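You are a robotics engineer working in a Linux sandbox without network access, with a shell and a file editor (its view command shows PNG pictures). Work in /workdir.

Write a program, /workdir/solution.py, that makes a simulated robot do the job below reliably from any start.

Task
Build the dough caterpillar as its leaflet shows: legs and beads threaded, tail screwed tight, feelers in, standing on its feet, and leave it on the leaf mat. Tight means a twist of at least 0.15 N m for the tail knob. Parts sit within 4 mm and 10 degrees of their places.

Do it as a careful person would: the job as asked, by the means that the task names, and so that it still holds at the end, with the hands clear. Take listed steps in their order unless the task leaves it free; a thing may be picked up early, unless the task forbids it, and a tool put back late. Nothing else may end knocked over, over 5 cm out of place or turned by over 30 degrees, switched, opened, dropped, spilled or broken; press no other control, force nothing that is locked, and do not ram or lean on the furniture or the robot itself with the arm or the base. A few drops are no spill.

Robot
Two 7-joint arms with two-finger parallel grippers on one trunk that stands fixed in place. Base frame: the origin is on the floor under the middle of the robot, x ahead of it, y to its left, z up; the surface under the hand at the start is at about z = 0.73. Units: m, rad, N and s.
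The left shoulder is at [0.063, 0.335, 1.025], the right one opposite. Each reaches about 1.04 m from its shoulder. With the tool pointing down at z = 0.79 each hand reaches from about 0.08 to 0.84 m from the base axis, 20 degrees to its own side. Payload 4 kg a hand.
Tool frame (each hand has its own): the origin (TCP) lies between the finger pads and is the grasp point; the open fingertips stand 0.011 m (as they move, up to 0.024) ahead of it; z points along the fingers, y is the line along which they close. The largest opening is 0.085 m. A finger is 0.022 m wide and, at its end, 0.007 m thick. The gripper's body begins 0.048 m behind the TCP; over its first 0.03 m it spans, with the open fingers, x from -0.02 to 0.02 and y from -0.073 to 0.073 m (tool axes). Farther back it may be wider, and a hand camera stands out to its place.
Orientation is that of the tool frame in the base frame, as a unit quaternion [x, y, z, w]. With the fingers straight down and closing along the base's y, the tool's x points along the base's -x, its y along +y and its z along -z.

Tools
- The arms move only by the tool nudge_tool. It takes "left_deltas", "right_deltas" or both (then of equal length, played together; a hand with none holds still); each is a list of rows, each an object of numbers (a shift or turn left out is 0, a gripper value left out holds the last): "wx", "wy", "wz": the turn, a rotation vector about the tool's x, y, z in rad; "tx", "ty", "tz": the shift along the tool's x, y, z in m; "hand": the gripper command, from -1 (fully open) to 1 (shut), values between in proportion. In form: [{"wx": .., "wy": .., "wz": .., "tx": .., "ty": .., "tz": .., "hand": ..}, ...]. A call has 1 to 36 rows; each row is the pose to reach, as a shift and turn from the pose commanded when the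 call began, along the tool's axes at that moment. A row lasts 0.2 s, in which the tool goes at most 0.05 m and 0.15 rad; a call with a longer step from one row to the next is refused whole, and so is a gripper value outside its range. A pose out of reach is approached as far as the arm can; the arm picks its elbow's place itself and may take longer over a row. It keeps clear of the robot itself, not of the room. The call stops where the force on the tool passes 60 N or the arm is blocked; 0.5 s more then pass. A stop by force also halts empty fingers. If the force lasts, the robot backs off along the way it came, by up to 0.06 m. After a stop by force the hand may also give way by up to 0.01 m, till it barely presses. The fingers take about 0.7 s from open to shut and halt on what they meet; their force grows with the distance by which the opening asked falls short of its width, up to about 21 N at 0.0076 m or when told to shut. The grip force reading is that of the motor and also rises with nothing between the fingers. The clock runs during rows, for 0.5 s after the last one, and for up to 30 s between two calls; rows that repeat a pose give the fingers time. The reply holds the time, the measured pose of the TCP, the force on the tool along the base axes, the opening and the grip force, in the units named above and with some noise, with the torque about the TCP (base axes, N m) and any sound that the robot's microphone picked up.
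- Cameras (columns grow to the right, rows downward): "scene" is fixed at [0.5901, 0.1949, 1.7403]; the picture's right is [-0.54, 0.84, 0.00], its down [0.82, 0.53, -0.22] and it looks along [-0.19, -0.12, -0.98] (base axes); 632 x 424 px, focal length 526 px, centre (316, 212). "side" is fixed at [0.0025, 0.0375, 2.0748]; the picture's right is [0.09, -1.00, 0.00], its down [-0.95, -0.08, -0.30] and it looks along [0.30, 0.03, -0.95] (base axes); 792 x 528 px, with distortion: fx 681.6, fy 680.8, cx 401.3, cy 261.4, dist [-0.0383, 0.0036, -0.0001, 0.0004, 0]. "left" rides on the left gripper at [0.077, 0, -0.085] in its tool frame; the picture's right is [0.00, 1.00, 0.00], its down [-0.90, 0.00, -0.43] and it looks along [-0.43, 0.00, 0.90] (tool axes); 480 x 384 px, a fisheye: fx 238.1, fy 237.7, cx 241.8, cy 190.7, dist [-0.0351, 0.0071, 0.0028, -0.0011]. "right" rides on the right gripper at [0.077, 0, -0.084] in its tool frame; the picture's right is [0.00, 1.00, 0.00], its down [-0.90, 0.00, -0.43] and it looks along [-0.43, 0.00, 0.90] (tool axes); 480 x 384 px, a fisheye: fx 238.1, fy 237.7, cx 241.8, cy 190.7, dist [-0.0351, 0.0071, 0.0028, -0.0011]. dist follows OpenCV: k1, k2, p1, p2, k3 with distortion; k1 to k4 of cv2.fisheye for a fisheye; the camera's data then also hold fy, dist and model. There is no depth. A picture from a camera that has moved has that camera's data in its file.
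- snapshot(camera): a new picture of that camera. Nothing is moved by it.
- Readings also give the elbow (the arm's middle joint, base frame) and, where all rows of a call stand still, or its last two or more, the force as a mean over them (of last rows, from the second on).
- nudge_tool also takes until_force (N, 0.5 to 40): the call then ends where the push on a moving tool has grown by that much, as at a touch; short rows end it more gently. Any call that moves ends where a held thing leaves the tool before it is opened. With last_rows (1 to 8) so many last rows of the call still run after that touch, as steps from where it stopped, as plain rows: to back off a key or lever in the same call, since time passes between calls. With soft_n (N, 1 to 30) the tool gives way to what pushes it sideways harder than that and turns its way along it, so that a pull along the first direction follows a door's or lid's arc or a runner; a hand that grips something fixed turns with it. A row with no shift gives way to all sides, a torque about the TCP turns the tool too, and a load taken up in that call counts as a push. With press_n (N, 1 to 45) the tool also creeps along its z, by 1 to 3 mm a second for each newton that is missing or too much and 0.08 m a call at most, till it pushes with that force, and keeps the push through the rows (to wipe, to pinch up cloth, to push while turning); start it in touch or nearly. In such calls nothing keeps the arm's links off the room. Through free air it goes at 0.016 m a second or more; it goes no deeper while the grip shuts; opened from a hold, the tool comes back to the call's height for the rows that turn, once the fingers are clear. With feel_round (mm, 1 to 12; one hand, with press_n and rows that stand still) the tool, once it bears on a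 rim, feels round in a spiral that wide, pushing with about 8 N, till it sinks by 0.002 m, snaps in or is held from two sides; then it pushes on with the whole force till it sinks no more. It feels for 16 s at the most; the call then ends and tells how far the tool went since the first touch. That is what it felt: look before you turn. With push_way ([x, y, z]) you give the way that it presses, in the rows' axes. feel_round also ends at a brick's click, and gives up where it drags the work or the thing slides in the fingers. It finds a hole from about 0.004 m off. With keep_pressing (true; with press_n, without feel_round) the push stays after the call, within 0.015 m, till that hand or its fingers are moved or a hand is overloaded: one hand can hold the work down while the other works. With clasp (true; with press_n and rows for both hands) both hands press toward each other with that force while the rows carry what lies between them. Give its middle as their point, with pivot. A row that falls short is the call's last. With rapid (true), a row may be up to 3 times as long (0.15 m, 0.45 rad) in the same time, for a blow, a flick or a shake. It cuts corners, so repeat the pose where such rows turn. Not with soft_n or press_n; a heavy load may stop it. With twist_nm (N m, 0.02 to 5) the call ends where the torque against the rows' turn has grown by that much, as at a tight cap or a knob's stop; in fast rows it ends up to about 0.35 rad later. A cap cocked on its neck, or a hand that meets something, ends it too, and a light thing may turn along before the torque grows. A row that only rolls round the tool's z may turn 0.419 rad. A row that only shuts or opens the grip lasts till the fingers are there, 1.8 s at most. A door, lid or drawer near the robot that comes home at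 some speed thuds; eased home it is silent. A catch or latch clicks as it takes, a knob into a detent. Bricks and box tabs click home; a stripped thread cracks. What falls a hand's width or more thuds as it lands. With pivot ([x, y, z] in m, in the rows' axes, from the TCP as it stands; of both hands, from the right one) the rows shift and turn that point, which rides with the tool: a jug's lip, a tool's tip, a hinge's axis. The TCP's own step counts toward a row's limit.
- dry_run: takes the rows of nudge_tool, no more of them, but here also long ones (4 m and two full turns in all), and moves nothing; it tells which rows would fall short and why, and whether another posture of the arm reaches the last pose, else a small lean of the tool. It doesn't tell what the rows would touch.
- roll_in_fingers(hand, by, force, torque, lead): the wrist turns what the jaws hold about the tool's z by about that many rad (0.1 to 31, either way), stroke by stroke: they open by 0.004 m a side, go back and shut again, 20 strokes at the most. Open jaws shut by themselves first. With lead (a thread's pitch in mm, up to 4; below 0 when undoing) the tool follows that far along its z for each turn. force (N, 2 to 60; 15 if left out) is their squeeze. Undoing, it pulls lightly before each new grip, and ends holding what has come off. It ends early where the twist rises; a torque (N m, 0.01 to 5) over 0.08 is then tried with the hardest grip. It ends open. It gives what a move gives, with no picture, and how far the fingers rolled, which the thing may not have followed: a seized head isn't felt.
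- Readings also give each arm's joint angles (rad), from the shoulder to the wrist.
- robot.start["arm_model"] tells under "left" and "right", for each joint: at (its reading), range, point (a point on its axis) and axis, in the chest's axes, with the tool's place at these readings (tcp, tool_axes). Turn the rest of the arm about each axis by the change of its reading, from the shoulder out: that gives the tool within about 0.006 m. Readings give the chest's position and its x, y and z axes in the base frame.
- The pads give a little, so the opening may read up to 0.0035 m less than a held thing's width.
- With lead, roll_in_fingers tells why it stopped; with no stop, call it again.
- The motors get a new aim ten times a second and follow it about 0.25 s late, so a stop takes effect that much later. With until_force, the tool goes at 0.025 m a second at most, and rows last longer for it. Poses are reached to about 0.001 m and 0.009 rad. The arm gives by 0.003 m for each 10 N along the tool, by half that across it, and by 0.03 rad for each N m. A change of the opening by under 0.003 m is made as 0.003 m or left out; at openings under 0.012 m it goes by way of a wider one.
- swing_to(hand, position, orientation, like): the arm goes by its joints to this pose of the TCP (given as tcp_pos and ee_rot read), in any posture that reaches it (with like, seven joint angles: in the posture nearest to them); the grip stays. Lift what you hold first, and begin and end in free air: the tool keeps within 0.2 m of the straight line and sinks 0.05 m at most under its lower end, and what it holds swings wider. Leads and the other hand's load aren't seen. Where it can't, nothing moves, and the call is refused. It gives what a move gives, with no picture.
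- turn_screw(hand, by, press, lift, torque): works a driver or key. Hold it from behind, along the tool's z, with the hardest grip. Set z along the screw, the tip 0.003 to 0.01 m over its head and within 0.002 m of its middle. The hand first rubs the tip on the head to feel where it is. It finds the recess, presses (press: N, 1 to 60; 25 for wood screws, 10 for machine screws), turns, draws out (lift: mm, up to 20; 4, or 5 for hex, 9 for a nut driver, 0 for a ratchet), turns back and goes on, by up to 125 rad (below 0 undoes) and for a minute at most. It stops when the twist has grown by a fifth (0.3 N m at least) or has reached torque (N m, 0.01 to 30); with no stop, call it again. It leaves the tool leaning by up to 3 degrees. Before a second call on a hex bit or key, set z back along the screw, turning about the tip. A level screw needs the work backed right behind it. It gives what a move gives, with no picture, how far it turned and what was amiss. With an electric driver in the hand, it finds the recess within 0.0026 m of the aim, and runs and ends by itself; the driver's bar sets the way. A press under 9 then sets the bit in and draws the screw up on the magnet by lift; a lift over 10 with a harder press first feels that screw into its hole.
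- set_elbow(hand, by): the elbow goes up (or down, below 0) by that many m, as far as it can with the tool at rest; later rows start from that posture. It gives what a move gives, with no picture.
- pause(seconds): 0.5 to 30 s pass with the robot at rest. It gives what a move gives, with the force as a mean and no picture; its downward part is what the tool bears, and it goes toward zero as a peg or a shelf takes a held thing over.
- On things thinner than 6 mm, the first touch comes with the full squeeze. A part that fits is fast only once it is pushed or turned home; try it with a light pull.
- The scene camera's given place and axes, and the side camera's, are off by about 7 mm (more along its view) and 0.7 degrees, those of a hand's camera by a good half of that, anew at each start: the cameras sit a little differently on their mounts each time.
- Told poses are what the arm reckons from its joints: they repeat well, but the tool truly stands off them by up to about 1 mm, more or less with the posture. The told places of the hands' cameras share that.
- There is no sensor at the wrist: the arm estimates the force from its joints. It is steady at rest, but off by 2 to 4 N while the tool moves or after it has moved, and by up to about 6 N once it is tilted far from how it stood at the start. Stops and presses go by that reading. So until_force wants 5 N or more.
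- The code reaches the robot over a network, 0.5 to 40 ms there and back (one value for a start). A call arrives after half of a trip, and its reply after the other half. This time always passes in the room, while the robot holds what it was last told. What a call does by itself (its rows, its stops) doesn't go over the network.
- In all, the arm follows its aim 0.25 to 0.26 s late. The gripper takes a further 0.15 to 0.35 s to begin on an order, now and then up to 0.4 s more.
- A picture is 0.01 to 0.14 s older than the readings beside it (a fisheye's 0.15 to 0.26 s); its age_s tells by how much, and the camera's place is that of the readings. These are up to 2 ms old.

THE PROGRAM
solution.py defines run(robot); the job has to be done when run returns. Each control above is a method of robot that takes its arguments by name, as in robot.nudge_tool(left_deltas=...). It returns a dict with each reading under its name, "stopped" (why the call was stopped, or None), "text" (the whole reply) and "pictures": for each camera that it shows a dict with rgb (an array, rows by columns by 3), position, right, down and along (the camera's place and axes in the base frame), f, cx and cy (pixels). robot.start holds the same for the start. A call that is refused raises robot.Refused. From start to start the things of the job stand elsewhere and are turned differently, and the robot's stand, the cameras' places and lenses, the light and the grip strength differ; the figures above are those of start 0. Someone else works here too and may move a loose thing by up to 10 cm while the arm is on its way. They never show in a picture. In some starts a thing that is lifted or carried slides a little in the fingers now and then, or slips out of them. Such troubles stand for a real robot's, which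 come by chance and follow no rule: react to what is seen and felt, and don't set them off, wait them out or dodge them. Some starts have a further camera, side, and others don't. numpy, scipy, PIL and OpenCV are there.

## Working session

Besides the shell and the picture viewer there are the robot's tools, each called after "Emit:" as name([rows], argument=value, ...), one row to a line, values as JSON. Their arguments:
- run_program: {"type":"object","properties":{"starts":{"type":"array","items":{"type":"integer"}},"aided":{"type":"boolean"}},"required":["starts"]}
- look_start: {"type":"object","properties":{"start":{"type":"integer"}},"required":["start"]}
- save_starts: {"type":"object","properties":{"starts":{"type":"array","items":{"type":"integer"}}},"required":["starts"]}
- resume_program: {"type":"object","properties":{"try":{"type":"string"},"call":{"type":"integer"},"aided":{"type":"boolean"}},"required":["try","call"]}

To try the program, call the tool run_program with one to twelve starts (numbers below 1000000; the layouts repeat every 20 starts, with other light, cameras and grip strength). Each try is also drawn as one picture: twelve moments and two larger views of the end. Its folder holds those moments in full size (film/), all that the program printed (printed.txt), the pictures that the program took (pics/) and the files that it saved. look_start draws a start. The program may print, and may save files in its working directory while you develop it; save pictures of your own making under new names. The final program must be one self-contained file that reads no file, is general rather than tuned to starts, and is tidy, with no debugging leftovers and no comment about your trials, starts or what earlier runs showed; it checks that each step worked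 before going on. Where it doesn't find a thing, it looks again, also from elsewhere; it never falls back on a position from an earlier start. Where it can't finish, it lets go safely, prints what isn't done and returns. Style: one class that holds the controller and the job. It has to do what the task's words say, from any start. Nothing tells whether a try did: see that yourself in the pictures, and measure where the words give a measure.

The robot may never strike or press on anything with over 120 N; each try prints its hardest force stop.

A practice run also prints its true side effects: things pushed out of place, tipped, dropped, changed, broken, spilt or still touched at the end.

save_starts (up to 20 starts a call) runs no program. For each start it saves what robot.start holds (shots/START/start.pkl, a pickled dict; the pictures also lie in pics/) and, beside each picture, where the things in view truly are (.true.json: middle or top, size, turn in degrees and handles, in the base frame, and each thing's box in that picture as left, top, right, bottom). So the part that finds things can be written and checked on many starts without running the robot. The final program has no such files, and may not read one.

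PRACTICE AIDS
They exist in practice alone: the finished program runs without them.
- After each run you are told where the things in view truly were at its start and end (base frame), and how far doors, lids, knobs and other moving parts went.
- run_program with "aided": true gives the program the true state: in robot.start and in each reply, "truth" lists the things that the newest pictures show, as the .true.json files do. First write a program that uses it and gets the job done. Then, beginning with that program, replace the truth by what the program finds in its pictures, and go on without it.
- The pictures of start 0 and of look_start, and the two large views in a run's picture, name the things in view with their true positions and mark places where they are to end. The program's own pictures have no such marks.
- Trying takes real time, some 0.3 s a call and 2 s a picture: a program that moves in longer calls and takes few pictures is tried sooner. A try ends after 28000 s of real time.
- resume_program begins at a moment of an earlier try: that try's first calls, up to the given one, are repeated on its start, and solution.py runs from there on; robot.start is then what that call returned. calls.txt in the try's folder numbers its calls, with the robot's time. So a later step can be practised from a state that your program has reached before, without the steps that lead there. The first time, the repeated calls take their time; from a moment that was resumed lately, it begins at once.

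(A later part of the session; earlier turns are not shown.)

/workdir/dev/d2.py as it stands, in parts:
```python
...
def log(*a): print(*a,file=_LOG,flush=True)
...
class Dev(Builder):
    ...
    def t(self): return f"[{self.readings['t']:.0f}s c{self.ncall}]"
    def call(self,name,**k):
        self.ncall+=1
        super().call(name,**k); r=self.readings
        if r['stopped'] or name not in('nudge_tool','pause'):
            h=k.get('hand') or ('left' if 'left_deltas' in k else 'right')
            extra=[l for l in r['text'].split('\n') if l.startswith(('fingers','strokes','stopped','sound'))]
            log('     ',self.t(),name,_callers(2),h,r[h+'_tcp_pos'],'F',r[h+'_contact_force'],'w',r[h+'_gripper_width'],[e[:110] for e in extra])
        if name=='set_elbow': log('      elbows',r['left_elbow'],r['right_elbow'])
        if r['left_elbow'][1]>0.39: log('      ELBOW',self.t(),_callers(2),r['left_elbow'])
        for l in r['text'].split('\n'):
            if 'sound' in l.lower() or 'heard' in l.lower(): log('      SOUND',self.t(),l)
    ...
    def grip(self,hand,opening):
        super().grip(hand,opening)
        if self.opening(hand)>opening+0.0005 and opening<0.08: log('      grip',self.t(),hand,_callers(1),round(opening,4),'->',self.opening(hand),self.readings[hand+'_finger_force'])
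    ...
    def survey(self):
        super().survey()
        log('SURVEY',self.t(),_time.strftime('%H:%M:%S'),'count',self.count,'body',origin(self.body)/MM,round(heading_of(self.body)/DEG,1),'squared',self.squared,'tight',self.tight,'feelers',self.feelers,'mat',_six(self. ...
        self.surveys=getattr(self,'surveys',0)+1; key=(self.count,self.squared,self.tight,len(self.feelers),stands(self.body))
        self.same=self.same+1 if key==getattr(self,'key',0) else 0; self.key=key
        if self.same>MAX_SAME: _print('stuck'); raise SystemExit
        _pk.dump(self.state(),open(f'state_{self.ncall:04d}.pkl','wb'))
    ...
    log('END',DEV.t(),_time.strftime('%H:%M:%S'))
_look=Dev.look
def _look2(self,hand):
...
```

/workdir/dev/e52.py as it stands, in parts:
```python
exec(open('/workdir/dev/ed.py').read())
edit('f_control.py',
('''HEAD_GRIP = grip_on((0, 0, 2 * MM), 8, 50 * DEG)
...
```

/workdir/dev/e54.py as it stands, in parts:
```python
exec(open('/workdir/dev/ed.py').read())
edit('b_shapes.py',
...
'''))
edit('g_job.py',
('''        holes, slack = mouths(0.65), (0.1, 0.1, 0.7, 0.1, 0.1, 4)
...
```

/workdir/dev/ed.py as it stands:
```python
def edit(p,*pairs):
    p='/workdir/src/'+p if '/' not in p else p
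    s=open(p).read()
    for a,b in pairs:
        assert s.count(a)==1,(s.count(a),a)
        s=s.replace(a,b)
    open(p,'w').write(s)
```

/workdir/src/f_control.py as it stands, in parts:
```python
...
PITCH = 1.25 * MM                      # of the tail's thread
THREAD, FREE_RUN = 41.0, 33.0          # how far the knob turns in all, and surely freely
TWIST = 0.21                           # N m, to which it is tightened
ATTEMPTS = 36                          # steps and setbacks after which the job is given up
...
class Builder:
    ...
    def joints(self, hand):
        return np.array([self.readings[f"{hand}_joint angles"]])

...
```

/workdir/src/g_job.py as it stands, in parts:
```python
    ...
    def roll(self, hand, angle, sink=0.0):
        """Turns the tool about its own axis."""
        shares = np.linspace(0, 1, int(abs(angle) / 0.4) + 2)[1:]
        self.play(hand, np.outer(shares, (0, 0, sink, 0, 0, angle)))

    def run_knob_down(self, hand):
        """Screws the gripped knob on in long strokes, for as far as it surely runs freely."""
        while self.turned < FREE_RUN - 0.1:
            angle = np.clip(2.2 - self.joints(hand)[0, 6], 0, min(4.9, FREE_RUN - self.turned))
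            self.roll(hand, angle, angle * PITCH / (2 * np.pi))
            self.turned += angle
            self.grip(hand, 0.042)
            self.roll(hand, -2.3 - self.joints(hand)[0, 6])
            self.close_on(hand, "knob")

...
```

```bash
cd /workdir; cut -c1-260 runs/052_start13/log.txt | grep -v "held\|find_parts" | head -120
```

```text
    look 84 [629s c401] left _look2<survey
        truth [('cater', [488, 101, 864], 2.0, 0), ('leg p', [497, 101, 779], 2.0, 0), ('leg p', [497, 101, 943], 2.0, 0), ('leg p', [497, 101, 861], 2.0, 0), ('tail ', [595, -205, 747], -59.0, 0)]
    look 85 [630s c403] right _look2<survey
        truth [('cater', [488, 101, 864], 2.0, 0), ('leg p', [497, 101, 779], 2.0, 0), ('leg p', [497, 101, 943], 2.0, 0), ('leg p', [497, 101, 861], 2.0, 0), ('tail ', [595, -205, 747], -59.0, 0)]
SURVEY [630s c403] 11:46:23 count 7 body [487.71 100.96 752.97] 2.3 squared True tight False feelers [] mat [535.5  40.7   0. ] leaflet 0.016 next ['setting up the head']
    look 86 [637s c407] left _look2<take_top
        truth [('cater', [488, 101, 864], 2.0, 0), ('leg p', [497, 101, 779], 2.0, 0), ('leg p', [497, 101, 943], 2.0, 0), ('leg p', [497, 101, 861], 2.0, 0), ('tail ', [595, -205, 747], -59.0, 0)]
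      fit find_top score 0.72 shift [-0.15 -0.43  0.01] turn [0.02 0.   0.  ] -> [487.56 100.53 996.98]
      grip [642s c410] left close_on 0.0 -> 0.0281 41.5
    look 87 [659s c420] left _look2<survey
        truth [('cater', [486, 100, 864], -84.0, 0), ('leg p', [487, 91, 779], -84.0, 0), ('leg p', [486, 90, 943], -89.0, 0), ('leg p', [487, 91, 861], -82.0, 0), ('tail ', [595, -205, 747], -59.0, 0)]
    look 88 [660s c422] right _look2<survey
        truth [('cater', [486, 100, 864], -84.0, 0), ('leg p', [487, 91, 779], -84.0, 0), ('leg p', [486, 90, 943], -89.0, 0), ('leg p', [487, 91, 861], -82.0, 0), ('tail ', [595, -205, 747], -59.0, 0)]
SURVEY [660s c422] 11:47:22 count 7 body [487.56 100.53 752.97] -90.0 squared True tight False feelers [] mat [535.5  40.7   0. ] leaflet 0.016 next ['threading the legs and beads']
    plan orange left cost 0.9 toll 0.0 from [508.98 335.03] heading -90 lean 0 to [ 487.56  100.53 1024.97] heading -90 
    plan orange left cost 0.9 toll 0.0 from [508.98 335.03] heading -90 lean 0 to [ 487.56  100.53 1024.97] heading -90 
    look 89 [670s c426] left _look2<fetch
        truth [('cater', [486, 100, 864], -84.0, 0), ('leg p', [487, 91, 779], -84.0, 0), ('leg p', [486, 90, 943], -89.0, 0), ('leg p', [487, 91, 861], -82.0, 0), ('tail ', [595, -205, 747], -59.0, 0)]
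    look 90 [674s c430] left _look2<pick_up
        truth [('cater', [486, 100, 864], -84.0, 0), ('leg p', [487, 91, 779], -84.0, 0), ('leg p', [486, 90, 943], -89.0, 0), ('leg p', [487, 91, 861], -82.0, 0), ('tail ', [595, -205, 747], -59.0, 0)]
      fit pick_up score 0.85 shift [0.06 0.07 0.14] turn [0.01 0.   0.01] -> [509.85 334.97 748.47]
      force [680s c436] left 1.97 0.04
    look 91 [687s c440] left _look2<look_at_load
        truth [('cater', [486, 100, 864], -84.0, 0), ('leg p', [487, 91, 779], -84.0, 0), ('leg p', [486, 90, 943], -89.0, 0), ('leg p', [487, 91, 861], -82.0, 0), ('tail ', [595, -205, 747], -59.0, 0)]
    look 92 [689s c443] left _look2<look_at_load
        truth [('cater', [486, 100, 864], -84.0, 0), ('leg p', [487, 91, 779], -84.0, 0), ('leg p', [486, 90, 943], -89.0, 0), ('leg p', [487, 91, 861], -82.0, 0), ('tail ', [595, -205, 747], -59.0, 0)]
      fit find_top score 0.50 shift [-1.17 -0.39  0.65] turn [ 0.03  0.02 -0.  ] -> [486.39 100.14 997.62]
    look 93 [692s c446] left _look2<look_at_load
        truth [('cater', [486, 100, 864], -84.0, 0), ('leg p', [487, 91, 779], -84.0, 0), ('leg p', [486, 90, 943], -89.0, 0), ('leg p', [487, 91, 861], -82.0, 0), ('tail ', [595, -205, 747], -59.0, 0)]
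    look 94 [695s c450] left _look2<look_at_load
        truth [('cater', [486, 100, 864], -84.0, 0), ('leg p', [487, 91, 779], -84.0, 0), ('leg p', [486, 90, 943], -89.0, 0), ('leg p', [487, 91, 861], -82.0, 0), ('tail ', [595, -205, 747], -59.0, 0)]
    look 95 [699s c453] left _look2<look_at_load
        truth [('cater', [486, 100, 864], -84.0, 0), ('leg p', [487, 91, 779], -84.0, 0), ('leg p', [486, 90, 943], -89.0, 0), ('leg p', [487, 91, 861], -82.0, 0), ('tail ', [595, -205, 747], -59.0, 0)]
    look 96 [709s c460] left _look2<survey
        truth [('cater', [486, 100, 864], -84.0, 0), ('leg p', [487, 91, 779], -84.0, 0), ('leg p', [486, 90, 943], -89.0, 0), ('leg p', [487, 91, 861], -82.0, 0), ('tail ', [595, -205, 747], -59.0, 0)]
    look 97 [710s c462] right _look2<survey
        truth [('cater', [486, 100, 864], -84.0, 0), ('leg p', [487, 91, 779], -84.0, 0), ('leg p', [486, 90, 943], -89.0, 0), ('leg p', [487, 91, 861], -82.0, 0), ('tail ', [595, -205, 747], -59.0, 0)]
      is_there orange z 0.966 score 0.81 cover [0.91 0.91] dz 0.4 True
SURVEY [710s c462] 11:48:31 count 8 body [486.39 100.14 752.97] -90.0 squared True tight False feelers [] mat [535.5  40.7   0. ] leaflet 0.016 next ['putting on the tail knob']
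    plan knob right cost 1.0 toll 0.0 from [ 596.63 -205.08] heading 90 lean 0 to [ 486.39  100.14 1023.97] heading 90 
    plan knob right cost 1.0 toll 0.0 from [ 596.63 -205.08] heading 90 lean 0 to [ 486.39  100.14 1023.97] heading 90 
    look 98 [724s c466] right _look2<fetch
        truth [('cater', [486, 100, 864], -84.0, 0), ('leg p', [487, 91, 779], -84.0, 0), ('leg p', [486, 90, 943], -89.0, 0), ('leg p', [487, 91, 861], -82.0, 0), ('tail ', [595, -205, 747], -59.0, 0)]
    look 99 [729s c470] right _look2<pick_up
        truth [('cater', [486, 100, 864], -84.0, 0), ('leg p', [487, 91, 779], -84.0, 0), ('leg p', [486, 90, 943], -89.0, 0), ('leg p', [487, 91, 861], -82.0, 0), ('tail ', [595, -205, 747], -59.0, 0)]
      fit pick_up score 0.88 shift [-0.07  0.04  0.03] turn [0.   0.   0.04] -> [ 595.39 -203.4   747.09]
      grip [732s c472] right pick_up 0.0 -> 0.032 41.6
      force [736s c476] right 41.3 0.032
      off [742s c478] look_from_both_sides<feel_onto_rod right [-0.  -1.1  1.2 -0.   0.2  0. ] q [ 0.88  0.95  0.73  0.44 -0.6   1.84 -2.15]
    look 100 [742s c480] right _look2<look_at_load
        truth [('cater', [486, 100, 864], -84.0, 0), ('leg p', [487, 91, 779], -84.0, 0), ('leg p', [486, 90, 943], -89.0, 0), ('leg p', [487, 91, 861], -82.0, 0), ('tail ', [537, 99, 1023], -59.0, 0)]
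    look 101 [745s c483] right _look2<look_at_load
        truth [('cater', [486, 100, 864], -84.0, 0), ('leg p', [487, 91, 779], -84.0, 0), ('leg p', [486, 90, 943], -89.0, 0), ('leg p', [487, 91, 861], -82.0, 0), ('tail ', [437, 100, 1023], -59.0, 0)]
      fit find_top score 0.85 shift [0.12 0.13 0.08] turn [-0. -0. -0.] -> [486.51 100.27 997.05]
    look 102 [748s c486] right _look2<look_at_load
        truth [('cater', [486, 100, 864], -84.0, 0), ('leg p', [487, 91, 779], -84.0, 0), ('leg p', [486, 90, 943], -89.0, 0), ('leg p', [487, 91, 861], -82.0, 0), ('tail ', [486, 99, 1021], -59.0, 0)]
    look 103 [751s c490] right _look2<look_at_load
        truth [('cater', [486, 100, 865], -84.0, 0), ('leg p', [487, 90, 779], -84.0, 0), ('leg p', [487, 90, 943], -89.0, 0), ('leg p', [487, 90, 861], -82.0, 0), ('tail ', [487, 100, 1007], -59.0, 0)]
      off [757s c493] go_to_lookout<rest right [-1.4  0.5  0.3  0.1 -0.1  0.3] q [ 0.96  0.38  0.92  1.31 -0.3   1.59 -1.67]
    look 104 [760s c496] left _look2<survey
        truth [('cater', [486, 100, 864], -84.0, 0), ('leg p', [487, 90, 779], -84.0, 0), ('leg p', [486, 90, 943], -89.0, 0), ('leg p', [487, 90, 861], -82.0, 0), ('tail ', [486, 99, 1007], -59.0, 0)]
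    look 105 [761s c498] right _look2<survey
        truth [('cater', [486, 100, 864], -84.0, 0), ('leg p', [487, 90, 779], -84.0, 0), ('leg p', [486, 90, 943], -89.0, 0), ('leg p', [487, 90, 861], -82.0, 0), ('tail ', [486, 99, 1007], -59.0, 0)]
      is_there purple z 1.001 score 0.62 cover [0.83 1.  ] dz 4.6 True
SURVEY [761s c498] 11:49:46 count 9 body [486.51 100.27 752.97] -90.0 squared True tight False feelers [] mat [535.5  40.7   0. ] leaflet 0.016 next ['screwing the tail tight']
    look 106 [766s c501] right _look2<face_work
        truth [('cater', [486, 100, 864], -84.0, 0), ('leg p', [487, 90, 779], -84.0, 0), ('leg p', [486, 90, 943], -89.0, 0), ('leg p', [487, 90, 861], -82.0, 0), ('tail ', [486, 99, 1007], -59.0, 0)]
      fit face_work score 0.71 shift [-0.28 -0.85  0.69] turn [-0.01  0.04  6.85] -> [486.23  99.42 753.66]
      grip [771s c504] right close_on 0.046 -> 0.058 41.9
    look 107 [776s c508] left _look2<take_top
        truth [('cater', [486, 100, 864], -84.0, 0), ('leg p', [487, 90, 779], -84.0, 0), ('leg p', [486, 90, 943], -89.0, 0), ('leg p', [487, 90, 861], -82.0, 0), ('tail ', [486, 100, 1007], -59.0, 0)]
      fit find_top score 0.82 shift [-0.56  0.94  0.04] turn [ 0.01 -0.01  0.  ] -> [ 485.86  100.43 1009.86]
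      grip [781s c511] left close_on 0.0 -> 0.0316 42.1
      ELBOW [785s c512] roll<run_knob_down [0.3679, 0.3919, 1.3049]
      ELBOW [786s c513] grip<grip [0.3679, 0.3919, 1.3049]
      grip [791s c515] left close_on 0.0 -> 0.0316 41.6
      grip [801s c519] left close_on 0.0 -> 0.032 42.0
      grip [811s c523] left close_on 0.0 -> 0.0316 41.3
      grip [820s c527] left close_on 0.0 -> 0.0316 42.0
      grip [829s c531] left close_on 0.0 -> 0.0316 41.7
      grip [839s c535] left close_on 0.0 -> 0.0316 41.3
      off [842s c536] roll<run_knob_down left [-1.6 -0.9  0.3 -0.3 -0.  -0. ] q [-0.15  0.78 -1.32  1.35  0.75  1.55  0.97]
      grip [847s c539] left close_on 0.0 -> 0.032 42.2
      grip [856s c543] left close_on 0.0 -> 0.0316 41.8
      grip [866s c547] left close_on 0.0 -> 0.0316 41.2
      grip [874s c551] left close_on 0.0 -> 0.0316 41.7
      [918s c552] roll_in_fingers tighten_knob<screw_tail left [0.4854, 0.1, 1.0154] F [0.4, 1.3, 0.2] w 0.0472 ['fingers rolled: 8.046', 'strokes: 5', 'stopped: the twist at the wrist rose to the torque asked for']
      [931s c554] roll_in_fingers tighten_knob<screw_tail left [0.4861, 0.1007, 1.0158] F [1.0, 1.7, -0.3] w 0.0472 ['fingers rolled: 0.035', 'strokes: 2', 'stopped: the twist at the wrist rose to the torque asked for']
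    look 108 [947s c565] left _look2<survey
        truth [('cater', [486, 100, 864], -93.0, 0), ('leg p', [485, 90, 779], -95.0, 0), ('leg p', [486, 90, 943], -90.0, 0), ('leg p', [487, 90, 861], -82.0, 0), ('tail ', [486, 100, 1000], 117.0, 0)]
    look 109 [948s c567] right _look2<survey
        truth [('cater', [486, 100, 864], -93.0, 0), ('leg p', [485, 90, 779], -95.0, 0), ('leg p', [486, 90, 943], -90.0, 0), ('leg p', [487, 90, 861], -82.0, 0), ('tail ', [486, 100, 1000], 117.0, 0)]
SURVEY [948s c567] 12:04:39 count 9 body [485.52  99.78 753.26] -91.0 squared True tight True feelers [] mat [535.5  40.7   0. ] leaflet 0.016 next ['standing it on its feet']
    look 110 [958s c572] right _look2<take_top
        truth [('cater', [486, 100, 864], -93.0, 0), ('leg p', [485, 90, 779], -95.0, 0), ('leg p', [486, 90, 943], -90.0, 0), ('leg p', [487, 90, 861], -82.0, 0), ('tail ', [486, 100, 1000], 117.0, 0)]
      fit find_top score 0.89 shift [ 0.32 -0.4   0.11] turn [0.01 0.   0.  ] -> [ 485.96   99.48 1001.37]
      grip [963s c575] right close_on 0.0 -> 0.032 41.6
      off [964s c576] shift_work<lay_down right [-0.1 -0.3  2.4  0.1 -0.2  0.1] q [ 0.77  0.77 -0.05  0.81  0.04  1.57  0.75]
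      off [974s c579] lay_down<build right [ 1.5 -1.1 -0.4  0.2 -0.1 -0. ] q [-0.43  0.99 -0.43  1.72 -0.64  0.73  2.27]
    look 111 [990s c587] left _look2<survey
        truth [('cater', [536, 50, 766], 178.0, 90), ('leg p', [538, 136, 756], 73.0, 90), ('leg p', [535, -28, 756], 118.0, 90), ('leg p', [536, 54, 756], 94.0, 90), ('tail ', [534, -85, 766], 179.0, 90)]
    look 112 [991s c589] right _look2<survey
        truth [('cater', [536, 50, 766], 178.0, 90), ('leg p', [538, 136, 756], 73.0, 90), ('leg p', [535, -28, 756], 118.0, 90), ('leg p', [536, 54, 756], 94.0, 90), ('tail ', [534, -85, 766], 179.0, 90)]
SURVEY [991s c589] 12:06:31 count 9 body [538.52 162.57 765.72] -91.0 squared True tight True feelers [] mat [535.5  40.7   0. ] leaflet 0.016 next ['putting in the feelers']
    plan feeler left cost 0.7 toll 0.0 from [608.45 284.17] heading -102 lean 0 to [527.19 163.94 858.52] heading -91 
    plan feeler left cost 0.7 toll 0.0 from [608.45 284.17] heading -102 lean 0 to [527.19 163.94 858.52] heading -91 
    look 113 [1006s c593] left _look2<fetch
        truth [('cater', [536, 50, 766], 178.0, 90), ('leg p', [538, 136, 756], 73.0, 90), ('leg p', [535, -28, 756], 118.0, 90), ('leg p', [536, 54, 756], 94.0, 90), ('tail ', [534, -85, 766], 179.0, 90)]
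    look 114 [1012s c597] left _look2<pick_up
        truth [('cater', [536, 50, 766], 178.0, 90), ('leg p', [538, 136, 756], 73.0, 90), ('leg p', [535, -28, 756], 118.0, 90), ('leg p', [536, 54, 756], 94.0, 90), ('tail ', [534, -85, 766], 179.0, 90)]
      fit pick_up score 0.50 shift [ 0.06 -0.06 -0.02] turn [ 0.   -0.    0.02] -> [608.1  282.45 786.53]
      grip [1014s c599] left pick_up 0.009 -> 0.014 24.6
      force [1018s c603] left 24.87 0.014
    look 115 [1022s c607] left _look2<look_at_load
        truth [('cater', [536, 50, 766], 178.0, 90), ('leg p', [538, 136, 756], 73.0, 90), ('leg p', [535, -28, 756], 117.0, 90), ('leg p', [536, 54, 756], 94.0, 90), ('tail ', [534, -85, 766], 179.0, 90)]
    look 116 [1025s c610] left _look2<look_at_load
        truth [('cater', [536, 50, 766], 178.0, 90), ('leg p', [538, 136, 756], 73.0, 90), ('leg p', [535, -28, 756], 117.0, 90), ('leg p', [536, 54, 756], 94.0, 90), ('tail ', [534, -85, 766], 179.0, 90)]
      fit find_holes score 0.62 shift [-0.19 -0.05  0.08] turn [-0.    0.   -0.61] -> [538.33 162.52 765.81]
      fit find_holes score 0.57 shift [0.01 0.16 0.11] turn [0.11 4.19 0.  ] -> [538.34 162.68 765.91]
      fit find_holes score 0.96 shift [-0.06 -0.37 -0.04] turn [0.01 0.34 0.  ] -> [538.28 162.31 765.88]
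```

View /workdir/runs/052_start13/film.png

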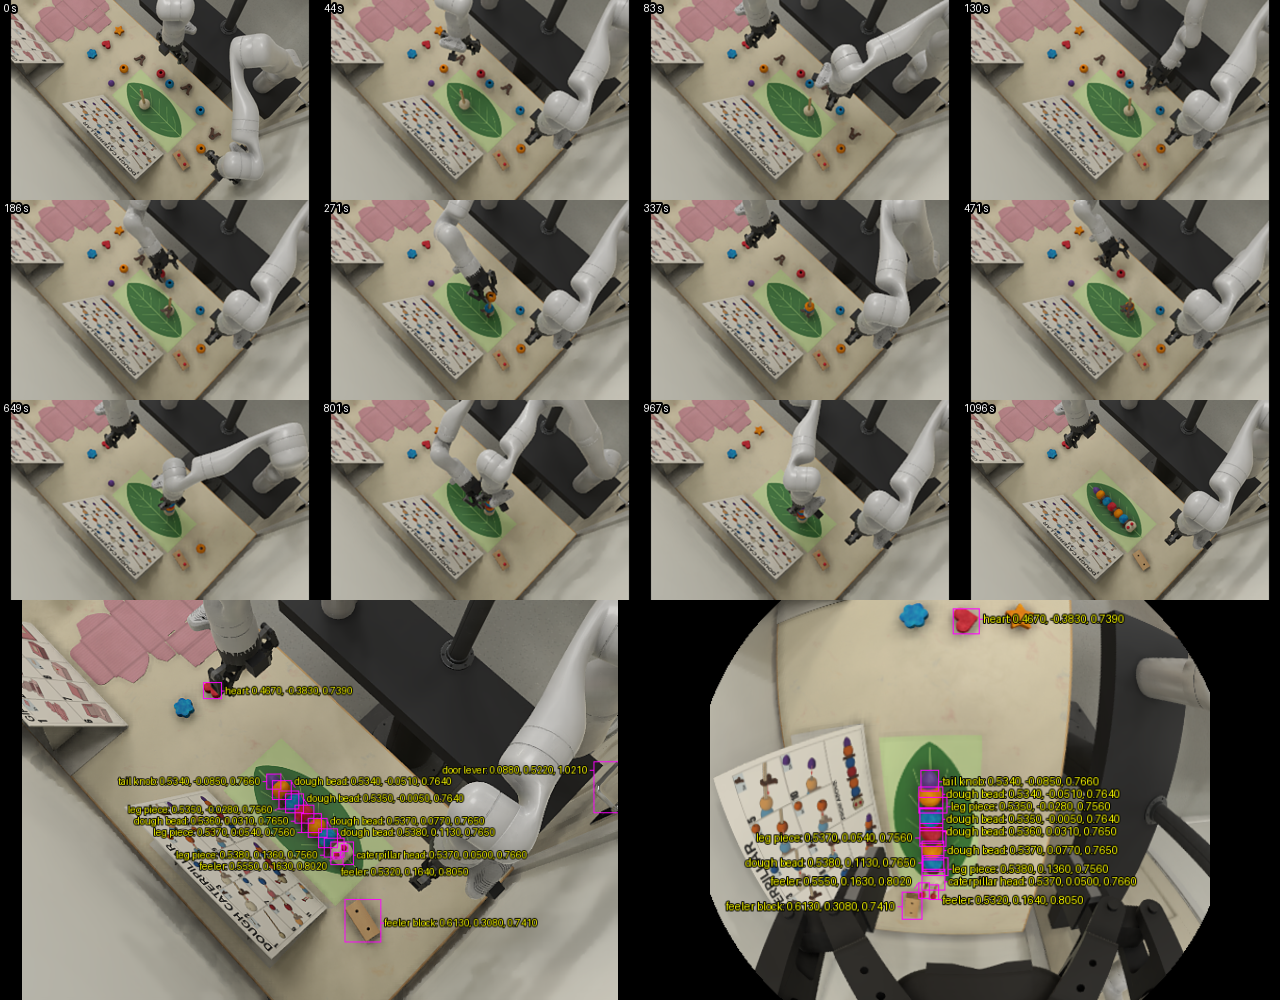

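```bash
cd /workdir && cat > dev/e55.py <<'EOF'
exec(open('/workdir/dev/ed.py').read())
edit('g_job.py',
('''        while self.turned < FREE_RUN - 0.1:
            angle = np.clip(2.2 - self.joints(hand)[0, 6], 0, min(4.9, FREE_RUN - self.turned))
            self.roll(hand, angle, angle * PITCH / (2 * np.pi))
            self.turned += angle
            self.grip(hand, 0.042)
            self.roll(hand, -2.3 - self.joints(hand)[0, 6])
''','''        while self.turned + STROKE < FREE_RUN:
            self.turned += STROKE
            self.roll(hand, STROKE, STROKE * PITCH / (2 * np.pi))
            self.grip(hand, 0.042)
            self.roll(hand, -STROKE)
'''))
edit('f_control.py',
('''THREAD, FREE_RUN = 41.0, 33.0          # how far the knob turns in all, and surely freely
''','''THREAD, FREE_RUN = 41.0, 34.0          # how far the knob turns in all, and surely freely
STROKE = 3.3                           # how far the wrist turns it at one go
'''))
s=open('dev/d2.py').read()
s=s[:s.index('_look=Dev.look')]
s=s.replace("        self.surveys=getattr","""        if self.count>=7 and self.truth: log('        truth',[(t['name'][:5],[round(c*1000) for c in t['centre']],t['yaw'],t.get('tilt',0)) for t in self.truth if 'centre' in t and any(k in t['name'] for k in('head','leg','knob'))])
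        self.surveys=getattr""")
s=s.replace("if r['left_elbow'][1]>0.39","if r['left_elbow'][1]>0.37")
open('dev/d2.py','w').write(s)
EOF
python3 dev/e55.py && python3 dev/mk.py dev/d2.py "MAX_SETBACKS=6" && rm -rf dev/src_053 && cp -r src dev/src_053
```

```text
(no output)
```

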